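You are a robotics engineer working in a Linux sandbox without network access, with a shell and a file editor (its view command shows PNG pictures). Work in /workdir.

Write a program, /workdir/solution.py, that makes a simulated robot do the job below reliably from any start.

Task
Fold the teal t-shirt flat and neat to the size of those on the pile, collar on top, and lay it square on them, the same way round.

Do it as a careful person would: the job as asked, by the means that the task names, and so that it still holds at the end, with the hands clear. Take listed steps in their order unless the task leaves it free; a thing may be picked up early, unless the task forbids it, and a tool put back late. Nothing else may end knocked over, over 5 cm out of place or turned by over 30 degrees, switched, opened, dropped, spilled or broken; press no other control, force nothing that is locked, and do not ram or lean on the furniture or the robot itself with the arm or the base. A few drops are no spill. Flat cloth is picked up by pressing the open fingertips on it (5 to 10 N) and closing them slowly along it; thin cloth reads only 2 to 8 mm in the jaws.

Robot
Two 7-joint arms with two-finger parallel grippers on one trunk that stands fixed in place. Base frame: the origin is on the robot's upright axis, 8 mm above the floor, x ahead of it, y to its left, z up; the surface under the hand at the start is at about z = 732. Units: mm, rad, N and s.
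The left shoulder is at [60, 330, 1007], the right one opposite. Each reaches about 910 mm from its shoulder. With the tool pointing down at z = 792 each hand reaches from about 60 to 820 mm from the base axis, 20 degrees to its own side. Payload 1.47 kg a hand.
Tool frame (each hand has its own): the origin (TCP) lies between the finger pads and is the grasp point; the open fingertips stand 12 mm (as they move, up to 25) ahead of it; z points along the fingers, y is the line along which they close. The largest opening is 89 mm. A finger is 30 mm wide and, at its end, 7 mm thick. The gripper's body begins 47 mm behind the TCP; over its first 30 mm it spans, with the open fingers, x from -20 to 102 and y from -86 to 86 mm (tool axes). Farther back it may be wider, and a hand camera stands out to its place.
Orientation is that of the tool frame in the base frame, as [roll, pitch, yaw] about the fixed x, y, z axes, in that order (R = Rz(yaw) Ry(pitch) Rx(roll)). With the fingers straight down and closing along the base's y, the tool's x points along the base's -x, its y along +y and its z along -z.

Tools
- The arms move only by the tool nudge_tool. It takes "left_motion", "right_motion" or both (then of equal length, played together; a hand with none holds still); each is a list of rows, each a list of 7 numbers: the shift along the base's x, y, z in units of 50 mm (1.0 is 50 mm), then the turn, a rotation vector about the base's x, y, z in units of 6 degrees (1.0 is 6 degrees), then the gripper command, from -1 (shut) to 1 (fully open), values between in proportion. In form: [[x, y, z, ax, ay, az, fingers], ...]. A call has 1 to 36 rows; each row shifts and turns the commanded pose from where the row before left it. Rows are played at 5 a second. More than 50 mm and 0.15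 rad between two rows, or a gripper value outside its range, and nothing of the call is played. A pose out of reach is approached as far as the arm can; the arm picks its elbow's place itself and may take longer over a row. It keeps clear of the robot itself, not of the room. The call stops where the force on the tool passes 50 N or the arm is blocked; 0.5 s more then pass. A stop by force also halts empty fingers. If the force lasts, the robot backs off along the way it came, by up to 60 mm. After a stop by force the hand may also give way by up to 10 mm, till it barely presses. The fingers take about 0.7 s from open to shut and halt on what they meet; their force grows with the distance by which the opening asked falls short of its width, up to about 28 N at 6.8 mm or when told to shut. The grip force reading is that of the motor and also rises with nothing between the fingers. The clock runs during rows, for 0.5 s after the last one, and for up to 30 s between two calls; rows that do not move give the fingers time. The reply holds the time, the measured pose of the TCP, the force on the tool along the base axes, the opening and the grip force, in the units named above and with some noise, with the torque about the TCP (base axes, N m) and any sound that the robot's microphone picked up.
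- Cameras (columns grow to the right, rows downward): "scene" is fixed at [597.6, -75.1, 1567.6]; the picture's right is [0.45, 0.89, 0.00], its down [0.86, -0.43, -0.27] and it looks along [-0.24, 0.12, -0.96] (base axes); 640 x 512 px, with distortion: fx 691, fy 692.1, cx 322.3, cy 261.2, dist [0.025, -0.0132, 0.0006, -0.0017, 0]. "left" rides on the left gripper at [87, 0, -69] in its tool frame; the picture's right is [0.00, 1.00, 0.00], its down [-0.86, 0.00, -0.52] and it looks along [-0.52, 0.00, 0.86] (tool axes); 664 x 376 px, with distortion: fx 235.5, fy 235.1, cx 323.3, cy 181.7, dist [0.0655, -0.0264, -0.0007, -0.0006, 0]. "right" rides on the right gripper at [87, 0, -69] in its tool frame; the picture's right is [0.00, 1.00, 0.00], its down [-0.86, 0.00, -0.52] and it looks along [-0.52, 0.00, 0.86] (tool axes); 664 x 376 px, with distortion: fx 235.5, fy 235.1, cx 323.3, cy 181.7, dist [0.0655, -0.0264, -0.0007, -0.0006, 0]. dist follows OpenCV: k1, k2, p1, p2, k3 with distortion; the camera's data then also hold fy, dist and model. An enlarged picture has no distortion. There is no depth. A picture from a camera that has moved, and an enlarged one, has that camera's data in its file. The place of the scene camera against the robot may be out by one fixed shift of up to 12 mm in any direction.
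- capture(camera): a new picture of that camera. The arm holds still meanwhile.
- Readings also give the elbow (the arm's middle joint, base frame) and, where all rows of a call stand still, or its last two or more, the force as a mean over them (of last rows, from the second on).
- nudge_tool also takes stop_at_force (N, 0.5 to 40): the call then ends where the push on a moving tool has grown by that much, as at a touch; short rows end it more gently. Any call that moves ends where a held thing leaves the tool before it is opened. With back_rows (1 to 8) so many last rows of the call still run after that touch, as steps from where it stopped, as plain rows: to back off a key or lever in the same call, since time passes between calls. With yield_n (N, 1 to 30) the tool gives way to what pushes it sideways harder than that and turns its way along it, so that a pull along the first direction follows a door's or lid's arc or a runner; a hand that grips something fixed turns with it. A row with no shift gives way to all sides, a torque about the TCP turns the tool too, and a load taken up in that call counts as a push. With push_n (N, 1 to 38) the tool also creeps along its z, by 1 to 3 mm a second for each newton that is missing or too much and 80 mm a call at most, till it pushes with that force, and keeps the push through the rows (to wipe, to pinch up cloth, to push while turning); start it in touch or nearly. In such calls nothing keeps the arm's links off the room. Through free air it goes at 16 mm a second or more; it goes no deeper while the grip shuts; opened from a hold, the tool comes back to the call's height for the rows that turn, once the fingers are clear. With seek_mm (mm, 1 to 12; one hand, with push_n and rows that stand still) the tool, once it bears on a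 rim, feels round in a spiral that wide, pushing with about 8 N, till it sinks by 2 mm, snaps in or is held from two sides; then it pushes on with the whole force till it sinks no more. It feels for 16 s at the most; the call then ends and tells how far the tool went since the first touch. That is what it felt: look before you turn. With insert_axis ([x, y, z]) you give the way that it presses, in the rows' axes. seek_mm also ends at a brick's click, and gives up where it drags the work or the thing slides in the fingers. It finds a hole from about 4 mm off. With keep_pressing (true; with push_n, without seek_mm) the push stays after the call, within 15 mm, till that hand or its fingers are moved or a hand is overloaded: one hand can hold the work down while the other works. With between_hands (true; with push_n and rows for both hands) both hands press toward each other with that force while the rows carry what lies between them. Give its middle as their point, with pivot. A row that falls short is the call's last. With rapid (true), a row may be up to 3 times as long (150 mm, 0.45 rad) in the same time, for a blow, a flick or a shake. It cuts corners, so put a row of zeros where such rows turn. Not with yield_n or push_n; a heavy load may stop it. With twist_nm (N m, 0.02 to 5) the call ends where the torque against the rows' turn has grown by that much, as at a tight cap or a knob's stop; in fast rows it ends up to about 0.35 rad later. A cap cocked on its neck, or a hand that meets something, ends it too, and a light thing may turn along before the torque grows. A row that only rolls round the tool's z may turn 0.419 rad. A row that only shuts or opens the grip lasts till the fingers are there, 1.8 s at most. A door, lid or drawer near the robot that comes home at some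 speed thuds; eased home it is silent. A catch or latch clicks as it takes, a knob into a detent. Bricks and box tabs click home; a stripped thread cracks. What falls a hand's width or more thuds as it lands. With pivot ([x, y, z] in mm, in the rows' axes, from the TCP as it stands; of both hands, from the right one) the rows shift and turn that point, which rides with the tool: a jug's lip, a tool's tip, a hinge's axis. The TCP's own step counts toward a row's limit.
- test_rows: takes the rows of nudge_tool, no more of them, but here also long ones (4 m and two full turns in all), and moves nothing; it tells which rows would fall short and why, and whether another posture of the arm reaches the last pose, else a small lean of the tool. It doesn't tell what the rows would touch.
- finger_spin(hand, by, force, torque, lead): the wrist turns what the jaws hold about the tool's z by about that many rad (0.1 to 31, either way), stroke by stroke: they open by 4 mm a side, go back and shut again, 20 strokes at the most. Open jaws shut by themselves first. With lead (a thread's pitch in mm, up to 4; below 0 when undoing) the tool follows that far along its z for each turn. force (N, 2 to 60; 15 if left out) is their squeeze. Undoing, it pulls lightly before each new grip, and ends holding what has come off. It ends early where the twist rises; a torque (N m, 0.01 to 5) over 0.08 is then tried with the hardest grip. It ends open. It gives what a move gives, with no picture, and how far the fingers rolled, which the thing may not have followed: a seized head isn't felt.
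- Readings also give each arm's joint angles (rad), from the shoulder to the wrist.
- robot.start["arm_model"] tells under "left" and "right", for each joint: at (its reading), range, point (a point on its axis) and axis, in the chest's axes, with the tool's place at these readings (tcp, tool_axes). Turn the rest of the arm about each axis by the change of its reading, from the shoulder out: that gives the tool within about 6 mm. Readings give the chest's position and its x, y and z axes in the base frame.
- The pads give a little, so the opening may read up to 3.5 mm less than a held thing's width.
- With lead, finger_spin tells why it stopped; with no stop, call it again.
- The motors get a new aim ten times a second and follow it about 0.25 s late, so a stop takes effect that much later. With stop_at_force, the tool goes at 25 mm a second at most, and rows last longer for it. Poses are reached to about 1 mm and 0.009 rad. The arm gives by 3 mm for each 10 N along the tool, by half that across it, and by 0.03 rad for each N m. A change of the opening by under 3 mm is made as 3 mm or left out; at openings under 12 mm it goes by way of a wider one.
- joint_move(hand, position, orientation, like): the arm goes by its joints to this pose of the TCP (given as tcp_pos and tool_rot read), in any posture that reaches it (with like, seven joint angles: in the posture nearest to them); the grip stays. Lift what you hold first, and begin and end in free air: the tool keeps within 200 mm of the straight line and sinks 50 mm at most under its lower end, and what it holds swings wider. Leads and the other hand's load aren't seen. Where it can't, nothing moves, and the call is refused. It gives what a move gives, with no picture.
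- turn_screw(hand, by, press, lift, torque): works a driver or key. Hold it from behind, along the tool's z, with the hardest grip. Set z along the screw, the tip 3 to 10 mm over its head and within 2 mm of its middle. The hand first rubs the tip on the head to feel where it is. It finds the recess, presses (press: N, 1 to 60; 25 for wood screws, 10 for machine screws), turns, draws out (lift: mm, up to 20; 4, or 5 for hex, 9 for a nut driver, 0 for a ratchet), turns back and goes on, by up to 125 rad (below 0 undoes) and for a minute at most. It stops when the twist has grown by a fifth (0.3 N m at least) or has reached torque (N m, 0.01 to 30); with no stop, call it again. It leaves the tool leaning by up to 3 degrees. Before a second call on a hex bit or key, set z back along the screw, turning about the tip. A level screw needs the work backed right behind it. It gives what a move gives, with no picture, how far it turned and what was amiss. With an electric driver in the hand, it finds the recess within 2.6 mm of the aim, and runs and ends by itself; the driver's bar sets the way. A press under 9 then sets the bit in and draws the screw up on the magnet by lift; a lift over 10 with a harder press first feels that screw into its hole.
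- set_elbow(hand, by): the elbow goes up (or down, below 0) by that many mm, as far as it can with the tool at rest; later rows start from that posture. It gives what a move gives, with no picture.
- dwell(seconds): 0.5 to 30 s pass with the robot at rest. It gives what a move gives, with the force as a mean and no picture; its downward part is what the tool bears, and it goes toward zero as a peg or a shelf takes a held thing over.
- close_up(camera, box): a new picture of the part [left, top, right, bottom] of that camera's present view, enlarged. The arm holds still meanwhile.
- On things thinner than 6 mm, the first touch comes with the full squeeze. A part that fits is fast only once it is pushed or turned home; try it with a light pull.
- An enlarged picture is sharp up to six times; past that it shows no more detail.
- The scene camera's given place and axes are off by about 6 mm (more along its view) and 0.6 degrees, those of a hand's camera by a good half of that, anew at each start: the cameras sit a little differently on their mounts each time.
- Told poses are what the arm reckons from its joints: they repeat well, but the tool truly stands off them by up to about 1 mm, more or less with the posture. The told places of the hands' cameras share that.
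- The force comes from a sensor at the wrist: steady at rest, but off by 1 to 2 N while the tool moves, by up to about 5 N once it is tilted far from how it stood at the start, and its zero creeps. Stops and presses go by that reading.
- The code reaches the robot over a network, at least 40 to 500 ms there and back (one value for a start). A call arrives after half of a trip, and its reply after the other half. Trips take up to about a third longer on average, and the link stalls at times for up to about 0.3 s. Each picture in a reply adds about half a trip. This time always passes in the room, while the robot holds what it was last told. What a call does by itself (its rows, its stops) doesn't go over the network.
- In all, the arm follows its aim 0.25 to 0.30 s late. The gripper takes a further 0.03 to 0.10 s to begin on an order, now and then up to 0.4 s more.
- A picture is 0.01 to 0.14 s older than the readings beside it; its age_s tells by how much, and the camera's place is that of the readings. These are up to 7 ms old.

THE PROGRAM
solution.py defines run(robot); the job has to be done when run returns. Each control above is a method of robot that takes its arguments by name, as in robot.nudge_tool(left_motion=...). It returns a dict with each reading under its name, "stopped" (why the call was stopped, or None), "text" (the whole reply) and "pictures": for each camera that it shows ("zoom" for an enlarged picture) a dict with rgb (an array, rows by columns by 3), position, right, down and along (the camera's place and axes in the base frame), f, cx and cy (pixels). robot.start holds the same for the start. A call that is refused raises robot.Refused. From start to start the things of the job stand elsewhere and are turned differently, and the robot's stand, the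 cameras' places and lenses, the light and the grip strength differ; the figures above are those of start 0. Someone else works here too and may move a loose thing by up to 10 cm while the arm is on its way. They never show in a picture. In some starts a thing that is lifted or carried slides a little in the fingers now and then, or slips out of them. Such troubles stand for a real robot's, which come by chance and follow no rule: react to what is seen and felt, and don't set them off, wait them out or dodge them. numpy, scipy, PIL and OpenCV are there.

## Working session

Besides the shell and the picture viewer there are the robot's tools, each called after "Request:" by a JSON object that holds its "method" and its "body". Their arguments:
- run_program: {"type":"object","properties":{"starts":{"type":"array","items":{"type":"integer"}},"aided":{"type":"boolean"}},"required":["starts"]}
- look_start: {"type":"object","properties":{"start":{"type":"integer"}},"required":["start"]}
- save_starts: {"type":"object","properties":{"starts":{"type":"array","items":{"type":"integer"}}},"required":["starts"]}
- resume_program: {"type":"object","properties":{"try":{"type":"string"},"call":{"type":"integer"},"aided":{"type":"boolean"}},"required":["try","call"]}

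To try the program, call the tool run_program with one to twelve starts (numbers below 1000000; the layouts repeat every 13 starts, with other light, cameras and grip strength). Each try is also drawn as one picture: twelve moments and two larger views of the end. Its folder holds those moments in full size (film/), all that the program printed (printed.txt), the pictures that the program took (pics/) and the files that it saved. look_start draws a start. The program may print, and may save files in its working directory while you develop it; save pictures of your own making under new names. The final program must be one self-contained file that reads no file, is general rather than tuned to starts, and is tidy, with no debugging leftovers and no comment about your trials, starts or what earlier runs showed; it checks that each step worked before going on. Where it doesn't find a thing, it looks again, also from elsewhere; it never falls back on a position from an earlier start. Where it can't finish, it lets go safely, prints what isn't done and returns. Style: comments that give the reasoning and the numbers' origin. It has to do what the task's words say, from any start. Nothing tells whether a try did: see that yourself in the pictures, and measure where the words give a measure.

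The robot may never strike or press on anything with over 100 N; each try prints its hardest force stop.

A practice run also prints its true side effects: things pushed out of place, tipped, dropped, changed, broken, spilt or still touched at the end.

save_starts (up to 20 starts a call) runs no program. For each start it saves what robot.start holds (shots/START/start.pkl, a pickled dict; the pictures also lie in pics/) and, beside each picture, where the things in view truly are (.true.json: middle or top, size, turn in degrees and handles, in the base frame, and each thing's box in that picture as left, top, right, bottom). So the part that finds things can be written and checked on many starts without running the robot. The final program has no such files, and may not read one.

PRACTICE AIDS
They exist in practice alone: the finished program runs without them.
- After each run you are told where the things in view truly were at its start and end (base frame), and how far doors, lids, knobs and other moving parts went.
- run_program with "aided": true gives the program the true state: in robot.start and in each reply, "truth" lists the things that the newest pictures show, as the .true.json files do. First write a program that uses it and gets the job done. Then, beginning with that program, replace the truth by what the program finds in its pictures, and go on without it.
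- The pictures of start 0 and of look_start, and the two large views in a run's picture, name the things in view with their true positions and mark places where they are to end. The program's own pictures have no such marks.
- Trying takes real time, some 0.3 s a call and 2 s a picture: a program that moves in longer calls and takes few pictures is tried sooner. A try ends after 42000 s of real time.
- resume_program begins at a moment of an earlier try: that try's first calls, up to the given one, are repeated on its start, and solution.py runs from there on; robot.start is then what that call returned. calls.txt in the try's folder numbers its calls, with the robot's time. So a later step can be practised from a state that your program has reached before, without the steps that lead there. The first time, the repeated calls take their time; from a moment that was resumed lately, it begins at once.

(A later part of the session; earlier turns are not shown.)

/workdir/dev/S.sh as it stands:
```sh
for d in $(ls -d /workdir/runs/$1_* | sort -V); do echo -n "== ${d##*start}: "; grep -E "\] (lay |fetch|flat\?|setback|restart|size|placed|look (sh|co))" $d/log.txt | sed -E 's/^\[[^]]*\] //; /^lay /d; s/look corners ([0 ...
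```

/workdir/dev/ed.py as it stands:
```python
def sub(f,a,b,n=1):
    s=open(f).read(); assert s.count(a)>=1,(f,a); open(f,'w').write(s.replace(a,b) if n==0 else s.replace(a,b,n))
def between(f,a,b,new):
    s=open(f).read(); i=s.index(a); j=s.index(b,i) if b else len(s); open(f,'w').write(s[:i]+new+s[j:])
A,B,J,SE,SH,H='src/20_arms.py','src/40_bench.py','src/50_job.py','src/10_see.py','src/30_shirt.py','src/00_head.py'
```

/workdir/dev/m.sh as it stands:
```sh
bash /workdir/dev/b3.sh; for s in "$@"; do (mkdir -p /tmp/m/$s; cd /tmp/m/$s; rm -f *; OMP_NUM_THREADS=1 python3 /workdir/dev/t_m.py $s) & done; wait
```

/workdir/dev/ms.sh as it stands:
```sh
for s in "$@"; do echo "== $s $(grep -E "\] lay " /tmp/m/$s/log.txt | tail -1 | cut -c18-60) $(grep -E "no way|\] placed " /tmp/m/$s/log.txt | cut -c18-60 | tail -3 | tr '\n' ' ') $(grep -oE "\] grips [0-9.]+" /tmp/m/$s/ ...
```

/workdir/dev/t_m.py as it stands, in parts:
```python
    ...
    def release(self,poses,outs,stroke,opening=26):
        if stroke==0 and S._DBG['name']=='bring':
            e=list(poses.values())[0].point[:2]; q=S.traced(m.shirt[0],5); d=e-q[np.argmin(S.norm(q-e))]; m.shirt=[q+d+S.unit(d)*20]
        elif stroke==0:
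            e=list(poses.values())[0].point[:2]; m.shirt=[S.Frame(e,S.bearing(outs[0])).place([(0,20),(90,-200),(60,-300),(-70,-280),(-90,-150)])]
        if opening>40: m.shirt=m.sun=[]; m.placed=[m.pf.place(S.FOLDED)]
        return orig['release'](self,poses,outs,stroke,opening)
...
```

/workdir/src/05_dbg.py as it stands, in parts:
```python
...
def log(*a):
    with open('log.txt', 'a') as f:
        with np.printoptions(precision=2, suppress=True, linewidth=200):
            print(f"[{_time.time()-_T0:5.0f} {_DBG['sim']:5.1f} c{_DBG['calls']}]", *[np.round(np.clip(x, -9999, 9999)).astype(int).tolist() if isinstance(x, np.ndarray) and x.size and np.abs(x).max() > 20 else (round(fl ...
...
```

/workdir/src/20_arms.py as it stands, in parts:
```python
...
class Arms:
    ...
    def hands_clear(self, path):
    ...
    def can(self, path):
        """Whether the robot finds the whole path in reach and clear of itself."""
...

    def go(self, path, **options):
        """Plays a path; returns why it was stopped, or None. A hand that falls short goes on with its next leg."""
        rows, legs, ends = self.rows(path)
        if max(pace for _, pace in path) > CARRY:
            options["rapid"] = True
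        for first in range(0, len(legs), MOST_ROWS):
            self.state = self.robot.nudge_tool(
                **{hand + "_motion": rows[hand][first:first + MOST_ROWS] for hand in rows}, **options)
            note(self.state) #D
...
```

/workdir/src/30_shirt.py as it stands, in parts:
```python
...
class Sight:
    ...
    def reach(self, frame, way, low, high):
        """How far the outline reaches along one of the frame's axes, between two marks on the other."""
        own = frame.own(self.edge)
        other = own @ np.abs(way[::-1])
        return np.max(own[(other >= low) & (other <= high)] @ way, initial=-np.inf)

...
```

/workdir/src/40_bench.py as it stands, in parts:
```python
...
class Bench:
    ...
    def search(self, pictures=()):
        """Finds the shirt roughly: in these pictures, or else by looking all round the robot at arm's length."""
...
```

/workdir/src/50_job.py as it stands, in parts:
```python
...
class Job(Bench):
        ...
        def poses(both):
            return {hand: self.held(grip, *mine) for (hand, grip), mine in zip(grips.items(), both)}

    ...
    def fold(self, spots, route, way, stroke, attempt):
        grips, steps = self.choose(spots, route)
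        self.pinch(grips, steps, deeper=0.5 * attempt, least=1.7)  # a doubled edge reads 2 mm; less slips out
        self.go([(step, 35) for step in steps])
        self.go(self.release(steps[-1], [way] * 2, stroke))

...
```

View /workdir/view/o.png

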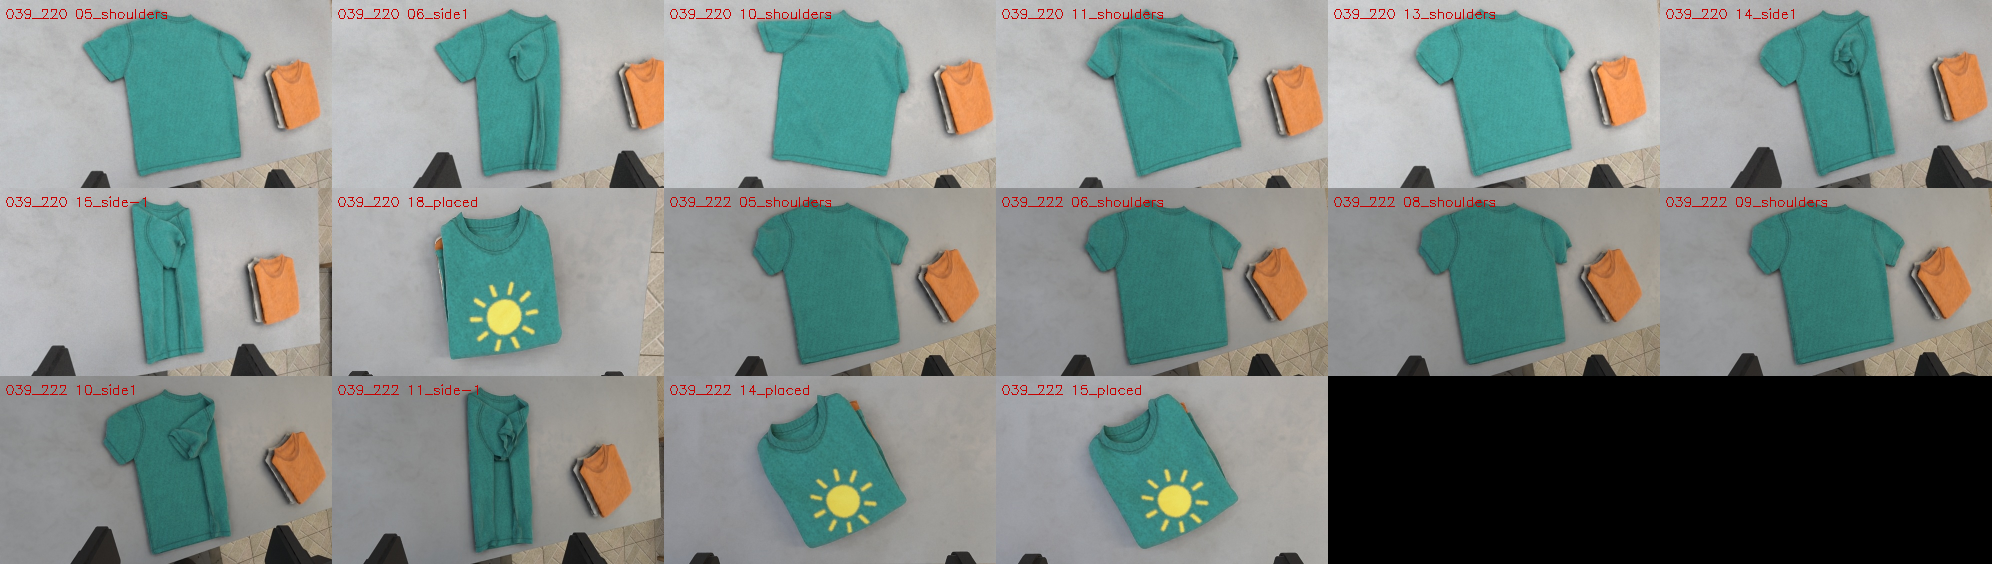

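```bash
cd /workdir && grep -B8 -A22 '1026 114.6 c47' runs/039_start220/log.txt | cut -c1-230 | grep -v 'pile moved'; grep -c 'out of reach' runs/039_*/log.txt runs/033_*/log.txt | tr '\n' ' '
```

```text
[  953 106.6 c42] span 352.69
[ 1021 114.6 c43]   l 31 [491, 220, 1150] w 88.8 F [-0.1 -0.1  0.4] q [-0.  -0.5  0.1  2.2  0.5  1.  -0.2]
[ 1021 114.6 c43]   r 31 [495, -114, 1147] w 88.8 F [-0.3  0.   1.6] q [-0.1 -0.5  0.3  2.2  0.7  0.9 -0.3]
[ 1024 114.6 c45] look shoulders 142448.0 0.0 True
[ 1025 114.6 c46] flat? 1.96 233.81 28.33 142448.0 50.45
[ 1025 114.6 c46] side [228, 299]
[ 1025 114.6 c46] side [156, 45]
[ 1026 114.6 c47] grips 1.37 [('right', -3, 0, 28), ('left', -3, 0, 28)]
[ 1056 121.4 c48]   r 16 [692, -163, 752] w 3.2 F [-0.2 -1.9  6.8] q [ 0.   0.9  0.3  1.4 -0.3  1.   0.5]
[ 1056 121.4 c48]   l 16 [441, -71, 752] w 3.2 F [-0.2 -2.1  8.7] q [ 0.3  0.6  0.6  1.9 -0.5  0.8  1.1]
[ 1129 125.7 c49]   r 13 [703, 83, 765] w 3.2 F [-0.4 -0.3  1.1] q [ 0.7  1.1  0.1  1.  -0.6  0.9  1.2]
[ 1129 125.7 c49]   l 13 [445, 25, 760] w 3.2 F [ 0.4 -0.1  0.5] q [-0.6  0.6  1.   2.4 -0.1  0.3  0.4]
[ 1162 128.6 c50]   r 16 [710, 130, 774] w 51.6 F [-0.6 -0.4  1.1] q [ 0.7  1.1  0.1  0.9 -0.7  0.8  1.4] SHORT [164, 243, -375] 0.64
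[ 1162 128.6 c50]   l 16 [448, 66, 768] w 52.4 F [-0.1 -0.2  0.1] q [-0.5  0.4  1.   2.4 -0.2  0.4  0.5] SHORT [-97, -152, -384] 0.53
[ 1162 128.6 c50]    ! left hand out of reach, approached as far as the arm can: row 6 (row 6: the arm would meet the other arm; short by 1.0 mm and 0.052 rad)
[ 1179 130.5 c51]   r 10 [711, 139, 797] w 59.6 F [-0.8 -0.3  1.3] q [ 0.7  1.1  0.1  1.  -0.7  0.7  1.4] SHORT [165, 252, -352] 0.62
[ 1179 130.5 c51]   l 10 [448, 66, 769] w 55.2 F [0.2 0.1 0.1] q [-0.5  0.4  1.   2.4 -0.2  0.4  0.5] SHORT [-96, -152, -383] 0.53
[ 1179 130.5 c51]    ! left hand out of reach, approached as far as the arm can: row 2 (row 2: the arm would meet the other arm; short by 13.0 mm and 0.087 rad)
[ 1196 132.6 c52]   r 9 [699, 131, 857] w 59.6 F [-0.6 -0.2  1.5] q [ 0.6  0.9  0.1  1.1 -0.8  0.8  1.4] SHORT [153, 244, -292] 0.62
[ 1196 132.6 c52]   l 9 [443, 72, 787] w 58.4 F [-0.1  0.   0. ] q [-0.6  0.4  1.   2.4 -0.1  0.5  0.5] SHORT [-101, -146, -365] 0.55
[ 1196 132.6 c52]    ! left hand out of reach, approached as far as the arm can: row 3 (row 3: the arm would meet the other arm; short by 36.0 mm and 0.105 rad)
[ 1198 135.3 c53]   r 6 [546, -113, 1149] w 88.8 F [-0.5  0.   1.3] q [ 0.1 -0.3  0.2  2.   0.5  0.8 -0.2]
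[ 1198 135.3 c53]   l 6 [544, 219, 1151] w 88.4 F [0.2 0.  0. ] q [-1.9  0.7  2.3  2.1 -0.4  0.9  0.4]
[ 1201 140.2 c54]   jm left [ 0.3 -0.4 -0.2  2.1  0.3  0.9 -0.1]
[ 1203 140.2 c56] look side1 98840.0 0.0 True
[ 1204 140.2 c57] widths 6.48 434.08 [[47, 63, 75, 78, 78], [154, 155, 156, 235, 157]]
[ 1204 140.2 c57] setback a side is not folded as it should be
[ 1204 140.2 c57] widths 3.28 432.12 [[49, 61, 71, 74, 72], [153, 155, 159, 242, 156]]
[ 1204 140.2 c57] restart a side is not folded as it should be
runs/039_start212/log.txt:1 runs/039_start213/log.txt:0 runs/039_start214/log.txt:0 runs/039_start215/log.txt:0 runs/039_start216/log.txt:0 runs/039_start217/log.txt:0 runs/039_start218/log.txt:0 runs/039_start219/log.txt:0 runs/039_start220/log.txt:6 runs/039_start221/log.txt:0 runs/039_start222/log.txt:0 runs/039_start223/log.txt:0 runs/033_start200/log.txt:0 runs/033_start201/log.txt:0 runs/033_start202/log.txt:3 runs/033_start203/log.txt:0 runs/033_start204/log.txt:4 runs/033_start205/log.txt:12 runs/033_start206/log.txt:0 runs/033_start207/log.txt:2 runs/033_start208/log.txt:0 runs/033_start209/log.txt:2 runs/033_start210/log.txt:0 runs/033_start211/log.txt:9 
```

```bash
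cd /workdir && cat > dev/cuts.py <<'P'
import sys,glob,re
for f in sorted(sum((glob.glob(f'/workdir/runs/{a}/log.txt') for a in sys.argv[1:]),[])):
    look='';g='';n=0;out=None;rows=''
    for l in open(f):
        c=re.match(r'\[.*? c(\d+)\]',l); l=l.split('] ',1)[-1]
        if l.startswith('look'):
            if out: print(out,'->',l.split()[1]); out=None
            look=l.split()[1]; g=''; n=int(c[1])
        if l.startswith('grips'): g=l[l.index('['):].strip().replace("'",'').replace(' ','').replace('left','l').replace('right','r'); n=int(c[1])
        if re.match(r'  [lr] ',l): rows=l.split()[1]
        if 'out of reach' in l and l.strip().startswith('!'):
            m=re.search(r'(left|right) hand out of reach.*?\(rows? (\d+): (.*?); short by (\S+)',l)
            t=f' | +{int(c[1])-n} {m[1][0]} {m[2]}/{rows} {m[3][-14:]} {m[4]}' if m else l[:80]
            out=(out+'.') if out and out.count('|')>=2 else (out or f"{f.split('/')[-2].replace('start','')} c{c[1]} {look} {g}")+t
    if out: print(out)
P
python3 dev/cuts.py '032_*' '033_*' '039_*'
```

```text
032_101 c32 fetch [(l,-56,18,29),(r,-35,6,44)] | +6 r 23/34 m is stretched 8.0 | +7 r 4/11 m is stretched 17.0 -> corners
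032_101 c139 side1 [(l,8,18,52),(r,39,0,28)] | +3 l 5/16 m is stretched 4.0 | +4 l 4/12 m is stretched 9.0 -> side-1
032_14 c55 shoulders [(r,-1,0,26),(l,-1,0,28)] | +3 l 10/16  the other arm 14.0 -> side1
032_34 c86 corners [(l,-6,24,34),(r,-6,35,60)] | +6 r 21/31 m is stretched 12.0 | +7 r 4/11 m is stretched 18.0 -> corners
032_34 c117 bring [(l,-36,0,36),(r,63,24,59)] | +6 r 24/34 m is stretched 3.0 | +7 r 5/11 m is stretched 18.0 -> corners
032_34 c234 shoulders [(l,-53,30,45),(r,37,24,58)] | +6 r 23/33 m is stretched 7.0 | +7 r 2/11 m is stretched 14.0.. -> corners
032_48 c55 shoulders [(r,0,0,29),(l,0,0,28)] | +3 l 5/16  the other arm 2.0 | +4 l 3/11  the other arm 9.0. -> side1
032_48 c65 side1 [(l,0,6,36),(r,0,6,29)] | +3 l 4/16  the other arm 9.0 | +4 r 3/13  the other arm 2.0.... -> side-1
032_48 c130 shoulders [(r,1,0,28),(l,1,0,28)] | +3 l 5/16  the other arm 2.0 | +4 l 4/12  the other arm 4.0. -> side1
032_62 c55 shoulders [(r,-1,0,27),(l,-1,0,28)] | +3 l 6/16  the other arm 1.0 | +4 l 3/10  the other arm 12.0. -> side1
032_62 c65 side1 [(l,0,0,36),(r,0,12,30)] | +3 r 5/16  the other arm 1.0 | +4 r 2/11  the other arm 10.0. -> side-1
032_75 c68 side-1 [(r,-102,-11,12),(l,-80,29,29)] | +3 l 7/20 e robot's body 9.0 -> half
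032_88 c32 fetch [(l,-61,12,28),(r,-88,0,42)] | +6 r 23/33 m is stretched 7.0 -> corners
032_88 c62 corners [(l,-24,48,48),(r,-46,41,44)] | +4 r 23/32 m is stretched 13.0 -> shoulders
032_88 c101 side1 [(l,8,24,53),(r,38,0,28)] | +3 l 4/17 m is stretched 13.0 | +4 l 2/14 m is stretched 9.0. -> side-1
032_88 c128 restart [(l,-37,35,60),(r,-105,6,6)] | +6 l 17/29 m is stretched 8.0 | +7 l 2/13 m is stretched 11.0. -> corners
032_88 c149 shoulders [(l,-42,48,53),(r,43,17,40)] | +6 r 26/36 m is stretched 6.0 -> corners
032_88 c197 side1 [(l,9,18,54),(r,40,0,28)] | +3 l 5/17 m is stretched 3.0 | +4 l 4/13 m is stretched 9.0 -> side-1
033_202 c49 shoulders [(r,0,0,26),(l,0,0,28)] | +3 l 6/16  the other arm 2.0 | +4 l 2/10  the other arm 11.0. -> side1
033_204 c49 shoulders [(r,2,0,29),(l,2,0,28)] | +3 l 5/16  the other arm 2.0 | +4 l 3/11  the other arm 4.0. -> side1
033_204 c59 side1 [(l,2,6,32),(r,2,0,28)] | +3 r 6/16  the other arm 1.0 -> side-1
033_205 c49 shoulders [(r,-10,0,24),(l,-10,0,28)] | +3 l 8/16  the other arm 2.0 | +4 l 2/9  the other arm 17.0. -> side1
033_205 c60 side1 [(l,-11,6,34),(r,-11,6,29)] | +3 r 5/16  the other arm 2.0 -> side-1
033_205 c245 shoulders [(r,-10,0,23),(l,-10,0,28)] | +3 l 5/16  the other arm 2.0 | +4 l 5/12  the other arm 11.0. -> side1
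033_205 c256 side1 [(l,-10,0,36),(r,-10,6,29)] | +3 r 6/16  the other arm 2.0 | +4 r 2/10  the other arm 13.0... -> side-1
033_207 c49 shoulders [(r,0,6,31),(l,0,0,28)] | +3 l 8/16  the other arm 2.0 | +4 l 2/9  the other arm 6.0 -> side1
033_209 c48 shoulders [(r,0,0,27),(l,0,0,28)] | +3 l 8/16  the other arm 2.0 | +4 l 2/9  the other arm 14.0 -> side1
033_211 c167 side1 [(r,-3,0,28),(l,-3,12,30)] | +1 l 6/17  the shoulder) 36.0 | +2 l 2/13  the shoulder) 36.0...... -> again
033_211 c269 corners [(l,65,0,0),(r,-83,0,0)] | +6 l 23/34 e robot's body 10.0 -> corners
039_212 c64 side-1 [(r,65,42,41),(l,-70,42,42)] | +3 l 10/15 e robot's body 67.0 -> half
039_220 c50 shoulders [(r,-3,0,28),(l,-3,0,28)] | +3 l 6/16  the other arm 1.0 | +4 l 2/10  the other arm 13.0. -> side1
039_220 c125 shoulders [(r,1,0,27),(l,1,0,28)] | +3 l 6/16  the other arm 1.0 | +4 l 3/10  the other arm 15.0. -> side1
```

```bash
cd /workdir && python3 - <<'P'
import sys; sys.path.insert(0,'dev')
from ed import *
sub(A,'''    def go(self, path, **options):''','''    def untangled(self, path):
        """The path, or, if the arms would block each other on it, the same with one hand going after the other."""
        in_turn = [[({hand: poses[hand]}, pace) for hand in order for poses, pace in path[:-1]] + path[-1:]
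                   for order in itertools.permutations(path[0][0])]
        return next((way for way in (path, *in_turn) if self.hands_clear(way) and self.can(way)), path)

    def go(self, path, **options):''')
sub(J,"self.go(self.release(steps[-1], [way] * 2, stroke))","self.go(self.arms.untangled(self.release(steps[-1], [way] * 2, stroke)))")
P
bash dev/m.sh 0 23 2>&1 | tail; bash dev/ms.sh 0 23
```

```text
1814 solution.py
== 0  lay [732, 89] 90.0 [-1.  0.] 295.16 ] placed [-96, -119] [96, 114] 0.95 ] placed [-96, -118] [96, 113] 0.96  0.85 1.55 1.36 1.28 1.01 2.82 0.78 
== 23  lay [765, -216] 130.0 [-0.77 -0.64] 294.94  no way [24, 24] 0 0  placed [-96, -119] [96, 114] 0.96 ] placed [-96, -118] [96, 113] 0.96  0.78 2.22 2.83 3.49 1.4 2.14 3.07 0.3 
```

Request:
{"method": "run_program", "body": {"starts": [127,140,166,192,23,153,36,112,125,126,119,113]}}

```text
start 127: the program ran to its end; ended at 326 s after 158 calls; force stops 0; side effects: none; picture: runs/041_start127/film.png
truly, at the start (base frame, mm): teal t-shirt middle [677.0, -442.0, 756.0], its own corners (two of the hem, then the upper outer ends) [[681.0, -461.0, 732.0], [712.0, -402.0, 732.0], [732.0, -364.0, 736.0], [649.0, -537.0, 731.0]], the middle of its top edge [775.0, -382.0, 732.0], 24% lying open; folded orange t-shirt middle [450.0, -646.0, 762.0], turned -142.0 degrees; folded white t-shirt middle [459.0, -652.0, 740.0], turned -144.0 degrees
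truly, at the end (base frame, mm): teal t-shirt middle [446.0, -634.0, 783.0], its own corners (two of the hem, then the upper outer ends) [[561.0, -641.0, 778.0], [466.0, -701.0, 781.0], [398.0, -666.0, 781.0], [451.0, -663.0, 785.0]], the middle of its top edge [521.0, -727.0, 774.0], 29% lying open; folded orange t-shirt middle [450.0, -647.0, 762.0], turned -141.0 degrees; folded white t-shirt middle [459.0, -653.0, 740.0], turned -144.0 degrees

start 140: the program ran to its end; ended at 836 s after 349 calls; force stops 1, the hardest at 74 N; side effects: child pile was pushed out of place; picture: runs/041_start140/film.png
truly, at the start (base frame, mm): teal t-shirt middle [677.0, -442.0, 769.0], its own corners (two of the hem, then the upper outer ends) [[681.0, -461.0, 745.0], [712.0, -402.0, 745.0], [732.0, -364.0, 749.0], [649.0, -537.0, 745.0]], the middle of its top edge [775.0, -382.0, 745.0], 24% lying open; folded orange t-shirt middle [450.0, -646.0, 775.0], turned -142.0 degrees; folded white t-shirt middle [459.0, -652.0, 754.0], turned -144.0 degrees
truly, at the end (base frame, mm): teal t-shirt middle [524.0, -420.0, 756.0], its own corners (two of the hem, then the upper outer ends) [[587.0, -342.0, 752.0], [601.0, -429.0, 752.0], [534.0, -429.0, 749.0], [480.0, -314.0, 749.0]], the middle of its top edge [634.0, -375.0, 745.0], 29% lying open; folded orange t-shirt middle [421.0, -702.0, 775.0], turned -106.0 degrees; folded white t-shirt middle [483.0, -653.0, 754.0], turned -133.0 degrees
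The shirt is not neatly on the pile: the folded shirt is not as neat as the others

start 166: the program ran to its end; ended at 867 s after 405 calls; force stops 0; side effects: none; picture: runs/041_start166/film.png
truly, at the start (base frame, mm): teal t-shirt middle [677.0, -442.0, 768.0], its own corners (two of the hem, then the upper outer ends) [[681.0, -461.0, 743.0], [713.0, -402.0, 743.0], [732.0, -364.0, 747.0], [649.0, -537.0, 743.0]], the middle of its top edge [775.0, -382.0, 743.0], 24% lying open; folded orange t-shirt middle [450.0, -646.0, 773.0], turned -142.0 degrees; folded white t-shirt middle [459.0, -652.0, 752.0], turned -144.0 degrees
truly, at the end (base frame, mm): teal t-shirt middle [654.0, -314.0, 750.0], its own corners (two of the hem, then the upper outer ends) [[516.0, -503.0, 749.0], [480.0, -446.0, 754.0], [666.0, -163.0, 750.0], [727.0, -270.0, 777.0]], the middle of its top edge [809.0, -194.0, 744.0], 51% lying open
The shirt is not neatly on the pile: a side is not folded as it should be

start 192: the program ran to its end; ended at 714 s after 328 calls; force stops 0; side effects: none; picture: runs/041_start192/film.png
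truly, at the start (base frame, mm): teal t-shirt middle [677.0, -442.0, 771.0], its own corners (two of the hem, then the upper outer ends) [[681.0, -461.0, 747.0], [712.0, -402.0, 747.0], [732.0, -364.0, 751.0], [649.0, -537.0, 747.0]], the middle of its top edge [775.0, -382.0, 747.0], 24% lying open; folded orange t-shirt middle [450.0, -646.0, 777.0], turned -142.0 degrees; folded white t-shirt middle [459.0, -652.0, 756.0], turned -144.0 degrees
truly, at the end (base frame, mm): teal t-shirt middle [690.0, -366.0, 753.0], its own corners (two of the hem, then the upper outer ends) [[576.0, -585.0, 747.0], [443.0, -367.0, 750.0], [681.0, -141.0, 747.0], [802.0, -423.0, 747.0]], the middle of its top edge [850.0, -288.0, 747.0], 81% lying open
The shirt is not neatly on the pile: the shirt would not lie flat

start 23: the program ran to its end; ended at 804 s after 375 calls; force stops 0; side effects: none; picture: runs/041_start23/film.png
truly, at the start (base frame, mm): teal t-shirt middle [677.0, -442.0, 756.0], its own corners (two of the hem, then the upper outer ends) [[681.0, -461.0, 732.0], [712.0, -402.0, 732.0], [732.0, -364.0, 736.0], [649.0, -537.0, 732.0]], the middle of its top edge [775.0, -382.0, 732.0], 24% lying open; folded orange t-shirt middle [450.0, -646.0, 762.0], turned -142.0 degrees; folded white t-shirt middle [459.0, -652.0, 741.0], turned -144.0 degrees
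truly, at the end (base frame, mm): teal t-shirt middle [656.0, -324.0, 740.0], its own corners (two of the hem, then the upper outer ends) [[538.0, -536.0, 751.0], [494.0, -467.0, 747.0], [639.0, -239.0, 762.0], [703.0, -255.0, 750.0]], the middle of its top edge [802.0, -190.0, 732.0], 51% lying open; folded orange t-shirt middle [450.0, -646.0, 762.0], turned -142.0 degrees
The shirt is not neatly on the pile: the hands cannot fold the shirt in half where it lies

start 153: the program ran to its end; ended at 718 s after 343 calls; force stops 0; side effects: none; picture: runs/041_start153/film.png
truly, at the start (base frame, mm): teal t-shirt middle [645.0, -219.0, 760.0], its own corners (two of the hem, then the upper outer ends) [[661.0, -230.0, 735.0], [642.0, -166.0, 736.0], [629.0, -126.0, 740.0], [692.0, -306.0, 735.0]], the middle of its top edge [672.0, -108.0, 736.0], 24% lying open; folded orange t-shirt middle [629.0, -524.0, 765.0], turned -97.0 degrees; folded white t-shirt middle [639.0, -523.0, 744.0], turned -100.0 degrees
truly, at the end (base frame, mm): teal t-shirt middle [656.0, -21.0, 742.0], its own corners (two of the hem, then the upper outer ends) [[436.0, -3.0, 741.0], [451.0, 60.0, 757.0], [742.0, -83.0, 760.0], [751.0, -88.0, 754.0]], the middle of its top edge [851.0, -55.0, 736.0], 51% lying open
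The shirt is not neatly on the pile: a side is not folded as it should be

start 36: the program ran to its end; ended at 570 s after 270 calls; force stops 0; side effects: none; picture: runs/041_start36/film.png
truly, at the start (base frame, mm): teal t-shirt middle [645.0, -219.0, 757.0], its own corners (two of the hem, then the upper outer ends) [[661.0, -230.0, 732.0], [642.0, -166.0, 732.0], [629.0, -126.0, 736.0], [692.0, -306.0, 732.0]], the middle of its top edge [672.0, -108.0, 733.0], 24% lying open; folded orange t-shirt middle [629.0, -524.0, 762.0], turned -97.0 degrees; folded white t-shirt middle [639.0, -523.0, 741.0], turned -100.0 degrees
truly, at the end (base frame, mm): teal t-shirt middle [635.0, -30.0, 739.0], its own corners (two of the hem, then the upper outer ends) [[857.0, 61.0, 738.0], [859.0, -105.0, 737.0], [535.0, 19.0, 760.0], [539.0, -83.0, 750.0]], the middle of its top edge [436.0, -32.0, 733.0], 53% lying open
The shirt is not neatly on the pile: the hands cannot fold the side in as it lies

start 112: the program ran to its end; ended at 262 s after 102 calls; force stops 0; side effects: none; picture: runs/041_start112/film.png
truly, at the start (base frame, mm): teal t-shirt middle [640.0, 20.0, 764.0], its own corners (two of the hem, then the upper outer ends) [[655.0, 9.0, 740.0], [638.0, 73.0, 740.0], [626.0, 114.0, 744.0], [684.0, -69.0, 739.0]], the middle of its top edge [670.0, 131.0, 740.0], 24% lying open; folded orange t-shirt middle [712.0, -269.0, 770.0], turned -72.0 degrees; folded white t-shirt middle [721.0, -257.0, 748.0], turned -75.0 degrees
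truly, at the end (base frame, mm): teal t-shirt middle [702.0, -278.0, 792.0], its own corners (two of the hem, then the upper outer ends) [[769.0, -217.0, 789.0], [792.0, -315.0, 790.0], [703.0, -227.0, 789.0], [726.0, -311.0, 797.0]], the middle of its top edge [819.0, -252.0, 782.0], 28% lying open; folded orange t-shirt middle [712.0, -269.0, 770.0], turned -72.0 degrees; folded white t-shirt middle [721.0, -257.0, 748.0], turned -75.0 degrees

start 125: the program ran to its end; ended at 786 s after 340 calls; force stops 0; side effects: none; picture: runs/041_start125/film.png
truly, at the start (base frame, mm): teal t-shirt middle [640.0, 20.0, 756.0], its own corners (two of the hem, then the upper outer ends) [[655.0, 9.0, 732.0], [638.0, 73.0, 732.0], [626.0, 114.0, 736.0], [684.0, -69.0, 732.0]], the middle of its top edge [670.0, 131.0, 732.0], 24% lying open; folded orange t-shirt middle [712.0, -269.0, 762.0], turned -72.0 degrees; folded white t-shirt middle [721.0, -257.0, 741.0], turned -75.0 degrees
truly, at the end (base frame, mm): teal t-shirt middle [708.0, -278.0, 784.0], its own corners (two of the hem, then the upper outer ends) [[779.0, -175.0, 781.0], [786.0, -273.0, 782.0], [716.0, -341.0, 789.0], [724.0, -277.0, 786.0]], the middle of its top edge [821.0, -250.0, 774.0], 28% lying open; folded orange t-shirt middle [712.0, -269.0, 762.0], turned -72.0 degrees; folded white t-shirt middle [721.0, -257.0, 741.0], turned -75.0 degrees

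start 126: the program ran to its end; ended at 215 s after 102 calls; force stops 0; side effects: none; picture: runs/041_start126/film.png
truly, at the start (base frame, mm): teal t-shirt middle [686.0, 15.0, 770.0], its own corners (two of the hem, then the upper outer ends) [[705.0, 13.0, 746.0], [657.0, 60.0, 746.0], [627.0, 89.0, 750.0], [769.0, -39.0, 746.0]], the middle of its top edge [656.0, 126.0, 746.0], 24% lying open; folded orange t-shirt middle [641.0, -381.0, 776.0], turned -70.0 degrees; folded white t-shirt middle [649.0, -373.0, 755.0], turned -73.0 degrees
truly, at the end (base frame, mm): teal t-shirt middle [632.0, -387.0, 798.0], its own corners (two of the hem, then the upper outer ends) [[684.0, -334.0, 796.0], [697.0, -379.0, 792.0], [699.0, -371.0, 801.0], [646.0, -383.0, 798.0]], the middle of its top edge [740.0, -346.0, 788.0], 29% lying open; folded orange t-shirt middle [641.0, -381.0, 776.0], turned -70.0 degrees; folded white t-shirt middle [649.0, -373.0, 755.0], turned -73.0 degrees

start 119: the program ran to its end; ended at 228 s after 113 calls; force stops 0; side effects: none; picture: runs/041_start119/film.png
truly, at the start (base frame, mm): teal t-shirt middle [606.0, -69.0, 766.0], its own corners (two of the hem, then the upper outer ends) [[625.0, -68.0, 742.0], [572.0, -27.0, 742.0], [538.0, -2.0, 746.0], [695.0, -112.0, 742.0]], the middle of its top edge [563.0, 38.0, 742.0], 24% lying open; folded orange t-shirt middle [506.0, -448.0, 772.0], turned -109.0 degrees; folded white t-shirt middle [516.0, -447.0, 751.0], turned -111.0 degrees
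truly, at the end (base frame, mm): teal t-shirt middle [495.0, -445.0, 793.0], its own corners (two of the hem, then the upper outer ends) [[593.0, -429.0, 786.0], [543.0, -495.0, 789.0], [526.0, -425.0, 793.0], [503.0, -481.0, 794.0]], the middle of its top edge [614.0, -474.0, 784.0], 28% lying open; folded orange t-shirt middle [506.0, -448.0, 772.0], turned -109.0 degrees; folded white t-shirt middle [516.0, -447.0, 751.0], turned -111.0 degrees

start 113: the program ran to its end; ended at 199 s after 101 calls; force stops 0; side effects: none; picture: runs/041_start113/film.png
truly, at the start (base frame, mm): teal t-shirt middle [586.0, 18.0, 756.0], its own corners (two of the hem, then the upper outer ends) [[605.0, 16.0, 731.0], [557.0, 63.0, 731.0], [527.0, 92.0, 735.0], [669.0, -36.0, 731.0]], the middle of its top edge [556.0, 129.0, 731.0], 24% lying open; folded orange t-shirt middle [541.0, -379.0, 761.0], turned -70.0 degrees; folded white t-shirt middle [549.0, -371.0, 740.0], turned -73.0 degrees
truly, at the end (base frame, mm): teal t-shirt middle [526.0, -378.0, 782.0], its own corners (two of the hem, then the upper outer ends) [[581.0, -316.0, 780.0], [610.0, -401.0, 779.0], [540.0, -337.0, 784.0], [559.0, -392.0, 780.0]], the middle of its top edge [639.0, -329.0, 773.0], 30% lying open; folded orange t-shirt middle [541.0, -379.0, 761.0], turned -70.0 degrees; folded white t-shirt middle [549.0, -371.0, 740.0], turned -73.0 degrees
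```

```bash
cd /workdir; bash dev/S.sh 041 1000 | sed 's/restart a side is not folded as it sh/RESTART/g; s/!a side is not folded a/!side/g'; python3 dev/cuts.py '041_*' | grep -v stretched | cut -c1-170
```

```text
== 23: F C51 C39 F C79 C126 C131 S (4.16,252) S (2.01,240) !side restart the hands cannot fold the sid C66 C77 C116 C129 S (2.47,249) !side RESTART !stopped in row 8 (left C28 C54 C104 C120 C123 S (1.85,874) S (1.42,252) !side restart the hands cannot fold the shi 
== 36: C98 C141 S (3.37,37) [200,238] 4.0 placed [-102,-112] [113,119] 0.9 [215,240] 104 !folded shirt is not as [215,240] 104 restart the folded shirt is not as ne F C66 C117 S (2.83,23) [201,227] 228 restart the folded shirt is not as ne C69 C120 S (2.3,26) !side restart the hands cannot fold the sid 
== 112: C100 C134 S (2.41,85) [196,220] 112 placed [-96,-113] [106,115] 0.87 [195,230] 596 placed [-95,-116] [103,116] 0.9 [194,233] 16 
== 113: C100 C132 S (3.09,5.3) [196,228] 52 placed [-102,-116] [91,118] 0.9 [191,233] 0.0 placed [-100,-119] [93,119] 0.9 [192,237] 0.0 
== 119: C109 C129 S (6.2,6.79) S (2.31,4.46) [186,228] 0.0 placed [-94,-115] [97,117] 0.92 [192,232] 0.0 placed [-95,-119] [95,122] 0.92 [190,240] 0.0 
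== 125: C102 C96 C136 S (2.26,90) !shirt is not folded in restart the shirt is not folded in ha C37 C44 C126 C138 C86 C110 C113 C129 C137 !left hand has lost the S C81 C125 S (3.37,85) [200,221] 224 placed [-90,-112] [104,118] 0.92 [194,229] 380 placed [-92,-114] [102,120] 0.92 [193,235] 124 
== 126: C98 C130 S (3.39,24) [177,234] 0.0 placed [-93,-117] [98,118] 0.89 [189,236] 0.0 placed [-94,-119] [96,119] 0.91 [189,239] 0.0 
== 127: F C48 C81 C117 C136 C137 S (2.36,262) !jaws caught too little !shirt no longer lies f !side [191,226] 576 placed [-106,-117] [96,116] 0.87 [202,233] 308 placed [-107,-121] [91,117] 0.88 [198,237] 248 
== 140: F C96 C135 S (2.46,250) !jaws caught too little !shirt no longer lies f !side restart the hands cannot fold the sid C63 C130 !jaws caught too little S C118 S (2.86,247) !side [207,212] 2244 restart the folded shirt is not as ne C27 F C86 C129 S (2.79,227) !side !stopped in row 13 (rig !shirt is not folded in [244,245] 1880 restart the folded shirt is not as ne 
== 153: C99 C133 S (3.58,36) S (2.77,25) !stopped in row 4 (left [183,226] 84 placed [-110,-117] [95,111] 0.87 [205,227] 756 !folded shirt is not as [205,227] 756 restart the folded shirt is not as ne F C47 C120 S C130 S (2.68,21) !shirt no longer lies f !jaws caught too little !shirt is not folded in [202,216] 404 placed [-107,-116] [116,109] 0.85 [215,218] 1152 !folded shirt is not as [215,218] 1152 restart the folded shirt is not as ne F C71 C99 C105 S (2.2,38) !side RESTART 
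== 166: F C85 C95 C121 S C124 S (4.04,253) S (2.71,255) !side RESTART F C77 C100 !stopped in row 11 (lef C29 C63 C127 C114 C122 C134 S (2.23,240) !side !shirt no longer lies f restart the hands cannot fold the sid C71 C82 C131 S C136 S (2.09,245) !jaws caught too little !shirt no longer lies f !side RESTART 
== 192: F C90 C87 C100 C98 C129 S C135 S (1.7,249) !side restart the hands cannot fold the sid C67 C133 !stopped in row 12 (lef S F C92 C123 S !left hand has lost the C22 C87 C109 C102 C124 C121 
041_119 c60 shoulders [(r,-1,0,24),(l,-1,0,28)] | +6 l 8/16  the other arm 1.0 | +7 l 2/9  the other arm 12.0. -> side1
041_126 c48 shoulders [(r,15,0,32),(l,0,0,28)] | +3 l 5/16  the other arm 2.0 | +4 l 2/11  the other arm 9.0. -> side1
041_153 c59 shoulders [(r,-8,0,28),(l,-8,0,28)] | +5 l 5/16  the other arm 1.0 | +6 l 3/11  the other arm 11.0. -> side1
041_153 c70 side1 [(l,-7,12,34),(r,-7,0,28)] | +3 l 3/16  the other arm 6.0 | +4 r 2/13  the other arm 2.0.. -> again
041_153 c322 side1 [(l,-10,12,35),(r,169,12,28)] | +3 l 3/23  the other arm 6.0 | +4 r 2/20  the other arm 1.0....... -> side-1
041_153 c338 side-1  | +2 l 2/3  the other arm 23.0 | +3 r 1/1  the other arm 30.0.
041_166 c189 corners [(l,-56,29,59),(r,-101,0,0)] | +6 l 25/30  the other arm 57.0 -> corners
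041_192 c280 corners [(l,7,24,33),(r,-74,0,0)] | +6 l 20/35  the other arm 8.0 -> corners
041_23 c160 restart [(l,-23,48,47),(r,42,0,0)] | +7 l 14/36  the other arm 18.0 | +8 l 5/23  the other arm 8.0... -> corners
041_23 c267 restart [(l,-39,48,48),(r,-89,12,59)] | +6 l 1/33  the other arm 11.0 | +7 l 2/33  the other arm 23.0 -> corners
041_36 c51 shoulders [(r,-2,0,29),(l,-2,0,28)] | +6 l 5/16  the other arm 2.0 | +7 l 4/11  the other arm 6.0. -> side1
041_36 c159 side1 [(l,-179,0,28),(r,0,18,42)] | +1 l 13/24  the other arm 33.0 -> side-1
041_36 c181 half  | +5 r 2/27  the shoulder) 19.0 | +6 r 1/25  the shoulder) 16.0............. -> spun
041_36 c212 spun  | +2 r 2/7  the shoulder) 26.0 | +4 r 1/5  the shoulder) 81.0 -> restart
```

```bash
cd /workdir && ls && ls runs | tail -30 && wc -l src/*.py && cat dev/final.sh dev/b3.sh
```

```text
__pycache__
dev
old
pics
runs
shots
solution.py
src
start0
view
033_start211
034_start206
035_start206
036_start206
037_start206
038_start206
039_start212
039_start213
039_start214
039_start215
039_start216
039_start217
039_start218
039_start219
039_start220
039_start221
039_start222
039_start223
041_start112
041_start113
041_start119
041_start125
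041_start126
041_start127
041_start140
041_start153
041_start166
041_start192
041_start23
041_start36
    92 src/00_head.py
    51 src/05_dbg.py
   145 src/10_see.py
   272 src/20_arms.py
   192 src/30_shirt.py
   495 src/40_bench.py
   567 src/50_job.py
    68 src/59_xlib.py
     9 src/60_x.py
    12 src/70_resume.py
     9 src/80_x.py
  1912 total
cd /workdir; python3 - <<'P'
import re
s=''.join(open('src/'+f).read() for f in ('00_head.py','10_see.py','20_arms.py','30_shirt.py','40_bench.py','50_job.py'))
s='\n'.join(l for l in s.split('\n') if not l.rstrip().endswith('#D'))
open('solution.py','w').write(s)
print(len(s.split('\n')),'lines; longest',max(map(len,s.split('\n'))),[w for w in ('_DBG','log(','note(','show(','V[','record(') if re.search(r'(?<![\w.])'+re.escape(w),s)])
P
cd /workdir; dev/build.sh 00_head.py 05_dbg.py 10_see.py 20_arms.py 30_shirt.py 40_bench.py 50_job.py
```

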